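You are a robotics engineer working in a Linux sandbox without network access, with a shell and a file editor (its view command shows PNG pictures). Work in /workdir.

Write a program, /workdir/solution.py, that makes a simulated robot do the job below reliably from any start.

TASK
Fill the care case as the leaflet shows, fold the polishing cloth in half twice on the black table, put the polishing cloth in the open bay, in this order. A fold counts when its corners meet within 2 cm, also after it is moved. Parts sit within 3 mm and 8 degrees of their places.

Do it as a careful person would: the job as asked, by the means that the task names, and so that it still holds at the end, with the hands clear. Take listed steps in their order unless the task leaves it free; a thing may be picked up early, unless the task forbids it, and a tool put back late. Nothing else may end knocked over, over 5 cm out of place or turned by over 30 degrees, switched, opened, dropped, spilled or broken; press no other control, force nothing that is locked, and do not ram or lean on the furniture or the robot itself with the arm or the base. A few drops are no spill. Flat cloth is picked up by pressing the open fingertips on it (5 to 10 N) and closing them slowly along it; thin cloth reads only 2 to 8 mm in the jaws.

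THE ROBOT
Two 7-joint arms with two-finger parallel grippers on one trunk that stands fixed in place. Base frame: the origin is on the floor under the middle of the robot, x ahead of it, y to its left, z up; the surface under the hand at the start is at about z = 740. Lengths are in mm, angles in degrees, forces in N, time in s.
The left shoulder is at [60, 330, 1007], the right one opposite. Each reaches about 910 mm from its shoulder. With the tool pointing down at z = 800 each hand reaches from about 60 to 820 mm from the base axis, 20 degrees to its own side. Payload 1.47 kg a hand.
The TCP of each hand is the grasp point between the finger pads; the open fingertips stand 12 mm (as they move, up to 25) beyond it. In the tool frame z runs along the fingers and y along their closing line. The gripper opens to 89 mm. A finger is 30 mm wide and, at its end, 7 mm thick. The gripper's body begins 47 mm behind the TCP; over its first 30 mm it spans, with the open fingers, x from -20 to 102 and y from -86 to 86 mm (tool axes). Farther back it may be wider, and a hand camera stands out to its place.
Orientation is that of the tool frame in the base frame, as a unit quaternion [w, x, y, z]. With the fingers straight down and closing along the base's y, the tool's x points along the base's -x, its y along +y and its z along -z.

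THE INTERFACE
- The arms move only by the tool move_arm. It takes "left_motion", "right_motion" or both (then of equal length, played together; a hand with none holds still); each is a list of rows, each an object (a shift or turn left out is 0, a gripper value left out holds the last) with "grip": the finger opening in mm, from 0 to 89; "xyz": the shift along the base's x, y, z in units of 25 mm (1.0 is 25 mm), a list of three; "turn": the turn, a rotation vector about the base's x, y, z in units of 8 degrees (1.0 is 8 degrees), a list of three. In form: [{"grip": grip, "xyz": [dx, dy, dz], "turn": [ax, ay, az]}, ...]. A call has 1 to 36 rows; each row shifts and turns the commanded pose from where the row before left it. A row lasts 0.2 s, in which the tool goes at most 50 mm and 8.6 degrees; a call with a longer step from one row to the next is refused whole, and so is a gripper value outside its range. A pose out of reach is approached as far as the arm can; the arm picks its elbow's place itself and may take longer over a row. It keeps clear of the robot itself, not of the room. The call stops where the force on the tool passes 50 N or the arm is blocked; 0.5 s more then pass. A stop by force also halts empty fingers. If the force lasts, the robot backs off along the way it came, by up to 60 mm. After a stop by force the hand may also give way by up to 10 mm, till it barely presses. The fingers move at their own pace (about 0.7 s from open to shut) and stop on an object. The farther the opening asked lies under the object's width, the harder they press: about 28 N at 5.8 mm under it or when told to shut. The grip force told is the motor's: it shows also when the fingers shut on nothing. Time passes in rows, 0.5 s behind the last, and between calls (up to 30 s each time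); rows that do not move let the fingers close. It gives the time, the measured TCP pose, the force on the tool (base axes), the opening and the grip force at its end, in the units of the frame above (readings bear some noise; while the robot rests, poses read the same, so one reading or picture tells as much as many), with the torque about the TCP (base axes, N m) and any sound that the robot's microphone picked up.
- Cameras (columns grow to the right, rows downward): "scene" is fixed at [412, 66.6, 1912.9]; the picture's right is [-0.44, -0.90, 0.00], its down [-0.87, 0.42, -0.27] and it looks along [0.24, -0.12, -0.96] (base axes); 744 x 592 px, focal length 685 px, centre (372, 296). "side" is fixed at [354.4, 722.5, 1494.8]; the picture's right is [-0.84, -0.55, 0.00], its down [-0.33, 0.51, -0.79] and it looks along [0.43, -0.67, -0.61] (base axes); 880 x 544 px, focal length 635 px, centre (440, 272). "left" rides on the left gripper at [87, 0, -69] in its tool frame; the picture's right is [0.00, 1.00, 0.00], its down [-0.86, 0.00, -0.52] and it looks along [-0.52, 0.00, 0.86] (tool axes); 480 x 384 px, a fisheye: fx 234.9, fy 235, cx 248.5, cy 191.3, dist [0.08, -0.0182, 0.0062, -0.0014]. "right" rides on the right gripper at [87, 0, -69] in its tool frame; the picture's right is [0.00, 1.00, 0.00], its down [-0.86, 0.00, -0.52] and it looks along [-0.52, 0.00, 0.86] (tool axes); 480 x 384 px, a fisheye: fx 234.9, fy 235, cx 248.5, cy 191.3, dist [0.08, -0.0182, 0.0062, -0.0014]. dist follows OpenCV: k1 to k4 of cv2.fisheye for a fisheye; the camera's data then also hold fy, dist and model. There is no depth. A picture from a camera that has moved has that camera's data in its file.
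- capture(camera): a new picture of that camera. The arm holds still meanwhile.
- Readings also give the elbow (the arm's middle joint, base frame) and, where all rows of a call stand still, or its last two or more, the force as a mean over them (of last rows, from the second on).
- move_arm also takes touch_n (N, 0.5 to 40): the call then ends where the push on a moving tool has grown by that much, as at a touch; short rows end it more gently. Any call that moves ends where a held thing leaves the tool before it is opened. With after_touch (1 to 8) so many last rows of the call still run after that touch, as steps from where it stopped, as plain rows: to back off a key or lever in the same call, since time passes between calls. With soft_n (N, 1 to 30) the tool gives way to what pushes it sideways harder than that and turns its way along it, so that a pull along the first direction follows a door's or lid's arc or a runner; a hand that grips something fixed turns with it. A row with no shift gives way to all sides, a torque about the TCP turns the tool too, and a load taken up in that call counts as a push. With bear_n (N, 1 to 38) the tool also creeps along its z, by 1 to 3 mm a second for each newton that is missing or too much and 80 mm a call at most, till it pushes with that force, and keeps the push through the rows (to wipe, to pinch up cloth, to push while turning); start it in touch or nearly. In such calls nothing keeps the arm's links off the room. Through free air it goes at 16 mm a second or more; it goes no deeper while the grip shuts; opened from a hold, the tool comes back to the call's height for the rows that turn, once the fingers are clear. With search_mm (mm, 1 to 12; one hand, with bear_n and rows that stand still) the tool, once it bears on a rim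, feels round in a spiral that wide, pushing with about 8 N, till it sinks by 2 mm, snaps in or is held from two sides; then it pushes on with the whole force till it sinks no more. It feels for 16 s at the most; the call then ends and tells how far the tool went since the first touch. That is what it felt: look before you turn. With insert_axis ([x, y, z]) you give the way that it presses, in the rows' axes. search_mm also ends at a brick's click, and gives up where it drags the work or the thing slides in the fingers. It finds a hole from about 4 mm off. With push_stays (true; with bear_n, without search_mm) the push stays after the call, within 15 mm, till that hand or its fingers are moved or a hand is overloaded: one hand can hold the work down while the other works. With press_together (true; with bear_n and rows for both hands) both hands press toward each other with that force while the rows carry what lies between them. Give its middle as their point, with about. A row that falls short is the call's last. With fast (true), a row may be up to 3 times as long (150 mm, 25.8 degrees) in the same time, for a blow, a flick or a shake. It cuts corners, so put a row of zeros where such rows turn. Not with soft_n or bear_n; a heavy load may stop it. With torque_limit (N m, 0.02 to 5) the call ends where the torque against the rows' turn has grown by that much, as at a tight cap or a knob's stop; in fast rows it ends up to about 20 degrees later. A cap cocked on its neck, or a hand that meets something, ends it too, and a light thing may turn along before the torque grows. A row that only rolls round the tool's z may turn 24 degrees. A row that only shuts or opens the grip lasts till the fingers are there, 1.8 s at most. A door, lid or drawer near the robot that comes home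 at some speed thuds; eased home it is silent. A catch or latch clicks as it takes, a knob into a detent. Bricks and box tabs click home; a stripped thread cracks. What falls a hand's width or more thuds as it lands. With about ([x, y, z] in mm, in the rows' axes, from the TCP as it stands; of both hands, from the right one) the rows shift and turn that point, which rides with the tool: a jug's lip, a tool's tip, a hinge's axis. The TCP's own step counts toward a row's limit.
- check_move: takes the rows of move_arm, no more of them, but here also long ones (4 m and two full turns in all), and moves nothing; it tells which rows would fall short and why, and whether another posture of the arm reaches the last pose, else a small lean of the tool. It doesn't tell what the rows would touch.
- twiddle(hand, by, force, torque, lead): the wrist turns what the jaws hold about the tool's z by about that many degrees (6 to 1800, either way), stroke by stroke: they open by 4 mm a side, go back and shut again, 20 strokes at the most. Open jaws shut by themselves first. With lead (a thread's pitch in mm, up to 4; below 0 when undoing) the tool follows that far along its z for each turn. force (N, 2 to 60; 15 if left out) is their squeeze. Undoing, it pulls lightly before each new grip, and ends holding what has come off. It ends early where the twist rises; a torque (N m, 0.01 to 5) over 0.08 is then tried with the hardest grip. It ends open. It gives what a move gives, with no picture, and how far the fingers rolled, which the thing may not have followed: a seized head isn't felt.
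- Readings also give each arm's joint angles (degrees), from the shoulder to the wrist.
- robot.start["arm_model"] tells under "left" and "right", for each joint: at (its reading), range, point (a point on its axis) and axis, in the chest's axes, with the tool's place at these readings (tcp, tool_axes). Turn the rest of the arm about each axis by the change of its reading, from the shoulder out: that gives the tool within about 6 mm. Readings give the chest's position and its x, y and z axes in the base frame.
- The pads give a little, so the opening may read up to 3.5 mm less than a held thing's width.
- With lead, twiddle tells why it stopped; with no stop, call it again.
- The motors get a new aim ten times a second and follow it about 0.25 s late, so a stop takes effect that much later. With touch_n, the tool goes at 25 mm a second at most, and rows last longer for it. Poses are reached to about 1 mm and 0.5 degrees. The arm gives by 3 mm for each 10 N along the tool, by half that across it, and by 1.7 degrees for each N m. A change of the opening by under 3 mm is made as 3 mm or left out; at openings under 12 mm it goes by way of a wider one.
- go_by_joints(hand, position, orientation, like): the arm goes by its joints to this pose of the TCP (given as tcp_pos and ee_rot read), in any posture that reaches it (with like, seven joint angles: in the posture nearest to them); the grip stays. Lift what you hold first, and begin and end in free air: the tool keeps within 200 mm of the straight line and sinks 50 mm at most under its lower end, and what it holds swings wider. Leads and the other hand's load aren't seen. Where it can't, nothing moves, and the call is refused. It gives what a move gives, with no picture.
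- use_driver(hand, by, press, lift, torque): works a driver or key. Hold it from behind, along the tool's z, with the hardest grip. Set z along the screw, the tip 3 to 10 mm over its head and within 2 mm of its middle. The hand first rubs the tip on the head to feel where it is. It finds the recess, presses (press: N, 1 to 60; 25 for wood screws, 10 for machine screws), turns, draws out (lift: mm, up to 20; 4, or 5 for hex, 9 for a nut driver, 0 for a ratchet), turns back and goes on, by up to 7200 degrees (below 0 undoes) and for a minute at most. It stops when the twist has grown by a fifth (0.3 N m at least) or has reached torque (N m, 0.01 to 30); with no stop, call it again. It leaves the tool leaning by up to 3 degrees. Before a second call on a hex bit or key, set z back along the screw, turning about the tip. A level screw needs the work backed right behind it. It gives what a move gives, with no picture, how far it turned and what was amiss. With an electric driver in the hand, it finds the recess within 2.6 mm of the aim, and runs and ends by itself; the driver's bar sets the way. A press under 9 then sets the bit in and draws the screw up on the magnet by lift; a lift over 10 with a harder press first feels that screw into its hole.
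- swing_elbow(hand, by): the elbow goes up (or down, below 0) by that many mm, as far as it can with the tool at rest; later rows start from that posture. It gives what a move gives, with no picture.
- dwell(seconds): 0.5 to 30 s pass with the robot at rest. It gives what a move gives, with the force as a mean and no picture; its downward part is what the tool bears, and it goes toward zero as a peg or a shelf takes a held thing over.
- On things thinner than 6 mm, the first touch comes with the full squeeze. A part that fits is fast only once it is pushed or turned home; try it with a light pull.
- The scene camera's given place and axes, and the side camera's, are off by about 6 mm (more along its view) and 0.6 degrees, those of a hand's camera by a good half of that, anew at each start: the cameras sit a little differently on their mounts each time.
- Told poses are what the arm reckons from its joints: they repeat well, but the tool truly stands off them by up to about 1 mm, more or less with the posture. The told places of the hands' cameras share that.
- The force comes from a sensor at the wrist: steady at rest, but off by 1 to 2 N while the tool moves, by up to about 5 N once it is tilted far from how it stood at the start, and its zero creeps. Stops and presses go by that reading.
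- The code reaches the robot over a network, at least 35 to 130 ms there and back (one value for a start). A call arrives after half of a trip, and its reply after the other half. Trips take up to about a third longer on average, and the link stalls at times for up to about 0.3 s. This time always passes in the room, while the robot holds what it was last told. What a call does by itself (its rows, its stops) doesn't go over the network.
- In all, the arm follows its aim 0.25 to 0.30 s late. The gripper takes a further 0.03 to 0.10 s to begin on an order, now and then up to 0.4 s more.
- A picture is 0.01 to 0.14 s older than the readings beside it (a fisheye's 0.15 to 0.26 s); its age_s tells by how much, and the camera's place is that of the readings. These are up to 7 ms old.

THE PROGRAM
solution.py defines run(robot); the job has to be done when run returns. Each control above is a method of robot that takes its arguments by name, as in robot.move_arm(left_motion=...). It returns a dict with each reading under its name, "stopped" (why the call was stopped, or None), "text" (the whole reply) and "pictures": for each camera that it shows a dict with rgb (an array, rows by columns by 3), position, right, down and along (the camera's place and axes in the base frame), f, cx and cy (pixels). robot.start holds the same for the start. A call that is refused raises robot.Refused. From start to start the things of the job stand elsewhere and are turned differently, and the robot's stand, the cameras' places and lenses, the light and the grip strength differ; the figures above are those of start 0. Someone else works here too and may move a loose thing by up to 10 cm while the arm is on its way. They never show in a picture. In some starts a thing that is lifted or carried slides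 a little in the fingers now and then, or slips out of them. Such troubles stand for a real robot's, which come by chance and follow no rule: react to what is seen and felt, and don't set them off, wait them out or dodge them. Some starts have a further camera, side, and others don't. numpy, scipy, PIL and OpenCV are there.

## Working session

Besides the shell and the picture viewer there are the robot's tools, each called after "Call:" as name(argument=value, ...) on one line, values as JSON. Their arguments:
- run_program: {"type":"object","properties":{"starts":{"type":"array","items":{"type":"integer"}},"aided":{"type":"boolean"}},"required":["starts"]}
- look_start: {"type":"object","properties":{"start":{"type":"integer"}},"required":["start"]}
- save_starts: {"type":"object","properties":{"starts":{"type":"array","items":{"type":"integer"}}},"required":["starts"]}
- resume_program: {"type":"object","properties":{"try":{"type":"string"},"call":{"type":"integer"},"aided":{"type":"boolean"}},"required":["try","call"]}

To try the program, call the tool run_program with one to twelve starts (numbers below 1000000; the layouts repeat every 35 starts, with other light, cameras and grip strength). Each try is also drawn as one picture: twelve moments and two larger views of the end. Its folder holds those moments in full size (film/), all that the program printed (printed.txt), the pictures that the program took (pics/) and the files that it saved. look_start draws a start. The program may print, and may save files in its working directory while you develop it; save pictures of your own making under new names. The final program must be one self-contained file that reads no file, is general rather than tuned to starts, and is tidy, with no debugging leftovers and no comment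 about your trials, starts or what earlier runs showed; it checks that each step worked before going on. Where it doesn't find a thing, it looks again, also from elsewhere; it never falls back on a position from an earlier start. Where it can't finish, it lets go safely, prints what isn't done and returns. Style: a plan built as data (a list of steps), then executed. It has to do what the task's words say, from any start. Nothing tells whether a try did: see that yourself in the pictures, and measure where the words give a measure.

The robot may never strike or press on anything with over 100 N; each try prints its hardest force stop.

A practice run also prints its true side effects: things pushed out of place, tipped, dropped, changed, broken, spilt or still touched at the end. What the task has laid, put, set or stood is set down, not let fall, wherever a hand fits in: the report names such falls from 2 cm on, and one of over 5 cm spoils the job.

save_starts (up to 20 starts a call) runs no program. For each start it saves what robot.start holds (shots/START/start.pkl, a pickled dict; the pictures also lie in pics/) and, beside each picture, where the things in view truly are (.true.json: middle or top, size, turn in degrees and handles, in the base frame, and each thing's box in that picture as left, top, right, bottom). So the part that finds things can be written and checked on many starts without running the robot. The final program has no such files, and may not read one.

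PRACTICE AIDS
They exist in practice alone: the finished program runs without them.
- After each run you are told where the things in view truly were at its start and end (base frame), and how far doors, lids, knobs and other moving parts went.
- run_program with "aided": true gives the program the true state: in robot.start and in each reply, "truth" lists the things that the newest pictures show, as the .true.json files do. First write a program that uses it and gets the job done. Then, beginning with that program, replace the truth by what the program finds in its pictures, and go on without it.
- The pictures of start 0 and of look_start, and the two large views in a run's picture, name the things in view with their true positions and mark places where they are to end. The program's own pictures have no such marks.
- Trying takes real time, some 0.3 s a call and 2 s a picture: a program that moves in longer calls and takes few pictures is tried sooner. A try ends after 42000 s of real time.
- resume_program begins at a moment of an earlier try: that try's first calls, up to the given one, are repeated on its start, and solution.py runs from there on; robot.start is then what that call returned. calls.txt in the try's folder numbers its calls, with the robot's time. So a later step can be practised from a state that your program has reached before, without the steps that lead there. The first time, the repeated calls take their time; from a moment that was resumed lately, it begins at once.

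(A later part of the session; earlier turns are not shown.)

```bash
cd /workdir; cat exp/cl5.py exp/cl6.py exp/e8.py; ls runs | tr '\n' ' ' | cut -c1-1500
```

```text
def go_home(B,hs=HANDS):
    B.move({h:[over(B,h,B.aim[h],max(900-B.aim[h].pos[2],1)),home(h)] for h in hs},speed=240)
def slide(B,h,P,Q,g=89,f=4,n=None):
    B.move({h:[over(B,h,P,70),P.raised(14)]},grip=g,speed=240)
    B.move({h:P.raised(5)},speed=50,pressing=True)
    n=n or int(max(norm(Q.pos-P.pos)/12,abs(Q.yaw-P.yaw)/5,2))
    ps=[P.toward(Q,t) for t in np.linspace(0,1,n+1)]
    B.send({h:[{}]*4+[B._row(a,b,None) for a,b in itertools.pairwise(ps)]+[{}]},bear_n=f)
    B.aim[h]=B.measured(h,Q.yaw)
    B.move({h:over(B,h,B.aim[h],60)},speed=150)
def turn_cloth(B,near,far,X,Y):
    c=B.corners()[:,:2]; L=(c[near['left']]+c[far['left']])/2; R=(c[near['right']]+c[far['right']])/2
    v=unit(L-R); u=-across(v); m=(L+R)/2-u*76
    P=pinch_pose(B,'left',m,v,89,0)
    Q=Pose.by_tip(at([X,Y],741),-90,gap=89)
    slide(B,'left',P,Q)
    go_home(B,['left']); B.look('scene','turned')
    log('TURNED',spread(B),B.cl())
def lay2(B,tips,yaws,d,hang,start,drop,lean,tag):
    def both(s,z,l=0): return {h:leaned(B,h,at(tips[h]+d*(s+start),740+z),yaws[h],-d*l) for h in tips}
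    B.move(path(both(-start,hang+25),both(-25,hang+30)),speed=120,rest=3); B.look('side','hang'+tag)
    log('HANG',[B.gap(h) for h in tips],r0(740+hang+30-B.corners()[:,2]),spread(B))
    B.move(path(both(0,hang),both(80,55,lean/2),both(135,20,lean),both(drop,14,lean)),speed=120)
    B.set_grip(list(tips),[26])
    B.move(path(both(drop+25,16,lean),both(drop+45,45,lean),both(drop+45,90,0)),speed=120)
    go_home(B,list(tips)); B.look('scene','fold'+tag)
def fold_2b(B,near,far,g,f,lean=35,half=62,mid=74):
    c=B.corners()[:,:2]; L=(c[near['left']]+c[far['left']])/2; R=(c[near['right']]+c[far['right']])/2
    u=unit(L-R)*np.sign((L-R)[0]); v=across(u); p=(L+R)/2
    p=p+v*mid*np.sign((np.array(B.T('polishing cloth')['centre'][:2])-p)@v)
    Ps={h:pinch_pose(B,h,p+SIDE[h]*v*half,u,g,SIDE[h]*80) for h in HANDS}
    B.move({h:[over(B,h,P,70),P.raised(25)] for h,P in Ps.items()},grip=g,speed=240)
    for h in HANDS: B.look(h,'hover2')
    press_close(B,Ps,g,f); e=B.corners()[:,:2]
    log('PINCH2',g,f,[B.gap(h) for h in HANDS],r0([(e[k]-p)@u for k in (near['left'],far['left'],near['right'],far['right'])]))
    x0=B.T('black table')['top'][0]-355
    lay2(B,{h:Ps[h].tip(g)[:2] for h in HANDS},{h:Ps[h].yaw for h in HANDS},-u,125,p[0]-max(x0+230,570),160,lean,'2')
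    log('FOLD2',spread(B),B.cl(),B.T('polishing cloth')['top_z'])
def grip_rows(gs):
    return [{'grip':float(b),'xyz':[0,0,(tip_length(b)-tip_length(a))/25]} for a,b in itertools.pairwise(gs)]
def carry2(B,h,q,cd,g,f,by,fo=6,tag='3',drag=None):
    P=pinch_pose(B,h,q,cd,g,0)
    B.move({h:[over(B,h,P,70),P.raised(25)]},grip=g,speed=240); B.look(h,'hover'+tag)
    B.move({h:P.raised(8)},speed=50,pressing=True)
    B.send({h:[{}]*5+grip_rows(np.linspace(g,0,13))+[{},{}]},bear_n=f); B.aim[h]=B.measured(h)
    Z=Pose.by_tip(P.tip(g),P.yaw,P.lean)
    B.move({h:[Z.raised(25),Z.raised(110)]},speed=100,rest=2); B.look('side','hang'+tag)
    log('HELD',g,f,B.gap(h),r0(B.corners()[:,2]-850),spread(B))
    Z=Z.shifted(at(by,0))
    if drag is None: B.move({h:[Z.raised(110),Z.raised(8)]},speed=100,pressing=True)
    else: B.move({h:[Z.shifted(at(-drag*1.2,110)),Z.shifted(at(-drag*1.2,70)),Z.shifted(at(-drag*.2,14)),Z.raised(8)]},speed=100,pressing=True)
    B.look('side','down'+tag)
    B.send({h:[{}]*5+grip_rows(np.linspace(6,g,15))+[{}]},bear_n=fo); B.aim[h]=B.measured(h)
    B.move({h:over(B,h,B.aim[h],60)},speed=150)
    go_home(B,[h]); B.look('scene','fold'+tag)
    log('CARRY',spread(B),B.cl(),B.T('polishing cloth')['top_z'])
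def place(B):
    tb=B.T('black table')['top']; c=B.T('care case')
    ym=c['centre'][1]+abs(np.sin(np.radians(c['yaw'])))*108+abs(np.cos(np.radians(c['yaw'])))*166
    return tb[0]-355, max(ym+190,30)
def unpinch(B,hs,g,f=5):
    B.send({h:[{}]*4+grip_rows(np.linspace(6,g,8))+[{}] for h in hs},bear_n=f)
    for h in hs: B.aim[h]=B.measured(h)
def lay2(B,tips,yaws,d,hang,start,drop,lean,tag):
    def both(s,z,l=0): return {h:leaned(B,h,at(tips[h]+d*(s+start),740+z),yaws[h],-d*l) for h in tips}
    B.move(path(both(-start,hang+25),both(-15,hang+25)),speed=120,rest=2)
    log('HANG',[B.gap(h) for h in tips],r0(740+hang+25-B.corners()[:,2]),spread(B))
    B.move(path(both(0,hang),both(80,55,lean/2),both(125,20,lean),both(drop,12,lean)),speed=120)
    B.set_grip(list(tips),[26])
    B.move(path(both(drop+18,22,lean),both(drop+48,24,lean),both(drop+55,80,0)),speed=120)
    go_home(B,list(tips)); B.look('scene','fold'+tag)
def fold_1(B,g,f,lean):
    near,far=order(B); c=B.corners()[:,:2]
    v=unit(c[near['left']]-c[near['right']]); u=-across(v)
    L=max(norm(c[far[h]]-c[near[h]]) for h in HANDS); L=315 if norm(c[near['left']]-c[near['right']])<304 else 295
    Ps={h:pinch_pose(B,h,c[near[h]]+unit(c[far[h]]-c[near[h]])*(L/2)-SIDE[h]*v*16,u,g,SIDE[h]*80) for h in HANDS}
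    B.move({h:[over(B,h,P,70),P.raised(25)] for h,P in Ps.items()},grip=g,speed=240)
    for h in HANDS: B.look(h,'hover1')
    press_close(B,Ps,g,f)
    e=B.corners()[:,:2]
    log('PINCH1',g,f,[(B.gap(h),r0([(Ps[h].pos[:2]-e[near[h]])@u,(e[far[h]]-Ps[h].pos[:2])@u])) for h in HANDS])
    x0=B.T('black table')['top'][0]-355
    lay2(B,{h:Ps[h].tip(g)[:2] for h in HANDS},{h:Ps[h].yaw for h in HANDS},-u,135,(Ps['left'].pos[0]+Ps['right'].pos[0])/2-max(x0+230,560),165,lean,'1')
    e=B.corners()
    log('FOLD1',[r0(e[far[h]]-e[near[h]]) for h in HANDS],B.T('polishing cloth')['top_z'])
    return near,far
def press_close(B,Ps,g,f,n=10):
    B.move({h:P.raised(3) for h,P in Ps.items()},speed=50,pressing=True,grip=g)
    B.send({h:[{}]*5+grip_rows(np.linspace(g,0,n+1))+[{},{}] for h in Ps},bear_n=f)
    try: B.move({h:P.raised(20) for h,P in Ps.items()},speed=50,rest=2)
    except Trouble as e: log('LIFT',e)
def survey(B,h,xy,tag,z=1000):
    yaw=B.outward(h,xy)
    B.move({h:B.reaching(h,at(np.asarray(xy[:2])+heading(yaw)*20,z),yaw)},speed=240,grip=89); B.look(h,tag)
def to_bay(B,cd,g,f):
    h='right'; m=sq_centre(B); bay=B.T('open bay')
    P=pinch_pose(B,h,m,cd,g,0)
    B.move({h:[over(B,h,P,70),P.raised(25)]},grip=g,speed=240)
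    B.move({h:P.raised(8)},speed=50,pressing=True)
    B.send({h:[{}]*5+grip_rows(np.linspace(g,0,13))+[{},{}]},bear_n=f); B.aim[h]=B.measured(h)
    Z=Pose.by_tip(P.tip(g),P.yaw,P.lean)
    B.move({h:[Z.raised(25),Z.raised(150)]},speed=100,rest=2); B.look('side','hang4')
    log('HELD',g,f,B.gap(h),r0(B.corners()[:,2]-890),spread(B))
    yaw=P.yaw+wrap(bay['yaw']-P.yaw,90)
    Q=B.reaching(h,bay['top'],yaw)
    B.move({h:[B.reaching(h,Q.tip()+[0,0,150],yaw),Q.raised(60),Q.raised(8)]},speed=120,pressing=True)
    B.send({h:[{}]*5+grip_rows(np.linspace(6,g,15))+[{}]},bear_n=6); B.aim[h]=B.measured(h)
    B.move({h:over(B,h,B.aim[h],120)},speed=150); B.look(h,'bay')
    go_home(B,[h]); B.look('side','bay')
    log('BAY',spread(B),B.cl(),B.T('polishing cloth')['top_z'])
def sq_centre(B): return np.array(B.T('polishing cloth')['centre'][:2])
STARTS=[1,4,22,6,8,13,16,5,7,12,17,29]
def experiment(B):
    k=STARTS.index(START); lean=[0,15][k%2]
    B.move({h:home(h) for h in HANDS},speed=240); B.look('scene')
    B.verbose=False; clear_parts(B,380); B.verbose=True
    survey(B,'left',sq_centre(B),'heap')
    corner_pinch(B,'left',2,0)
    c=B.corners()
    B.move({'left':B.reaching('left',at(c[3][:2]+[150,170],820),B.aim['left'].yaw+45)})
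    survey(B,'right',c[3],'second',900)
    corner_pinch(B,'right',3,-20)
    hang_lay(B,1); flat(B)
    survey(B,'left',sq_centre(B),'laid')
    for i in range(2):
        smooth_far(B)
        if B.T('polishing cloth')['lies_open']>=.99: break
    go_home(B); B.look('scene','smooth')
    log('VAR',lean)
    near,far=fold_1(B,76,10,lean)
    x0,Y=place(B)
    survey(B,'left',sq_centre(B),'fold1',940)
    turn_cloth(B,near,far,max(x0+175,480),Y-40)
    fold_2b(B,near,far,78,10,lean)
    survey(B,'left',sq_centre(B),'fold2',900)
    cds=[heading(90),heading(0)]
    f=[10,10,16][k%3]
    carry2(B,'left',sq_centre(B),cds[k//2%2],88,f,[20,0])
    to_bay(B,cds[1-k//2%2],88,f)
003_start0 004_start1 004_start13 004_start22 004_start27 005_start0 005_start1 005_start15 005_start22 005_start28 005_start3 005_start4 005_start9 006_start1 006_start101 006_start106 006_start109 006_start136 006_start31 006_start36 006_start39 006_start4 006_start66 006_start71 006_start74 007_start136 008_start136 009_start1 009_start101 009_start106 009_start109 009_start136 009_start31 009_start36 009_start39 009_start4 009_start66 009_start71 009_start74 010_start1 010_start106 010_start109 010_start22 010_start26 010_start27 010_start3 010_start36 010_start39 010_start4 010_start71 010_start74 011_start136 012_start1 012_start13 012_start16 012_start20 012_start22 012_start23 012_start36 012_start39 012_start4 012_start6 012_start71 012_start8 013_start136 014_start1 014_start12 014_start13 014_start16 014_start17 014_start22 014_start29 014_start4 014_start5 014_start6 014_start7 014_start8 015_start0 015_start1 015_start12 015_start13 015_start16 015_start17 015_start20 015_start4 015_start5 015_start6 015_start7 015_start8 016_start4 017_start6 018_start0 018_start1 018_start15 018_start16 018_start20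 018_start26 018_start29 018_start3 018_start34 018_start4 018_start7 018_start9 019_start10 019_start11 019_start14 019_start15 019_start18 019_start19 019_start2 019_start29 019_start40 019_start41 019_start44 019_start47 
```

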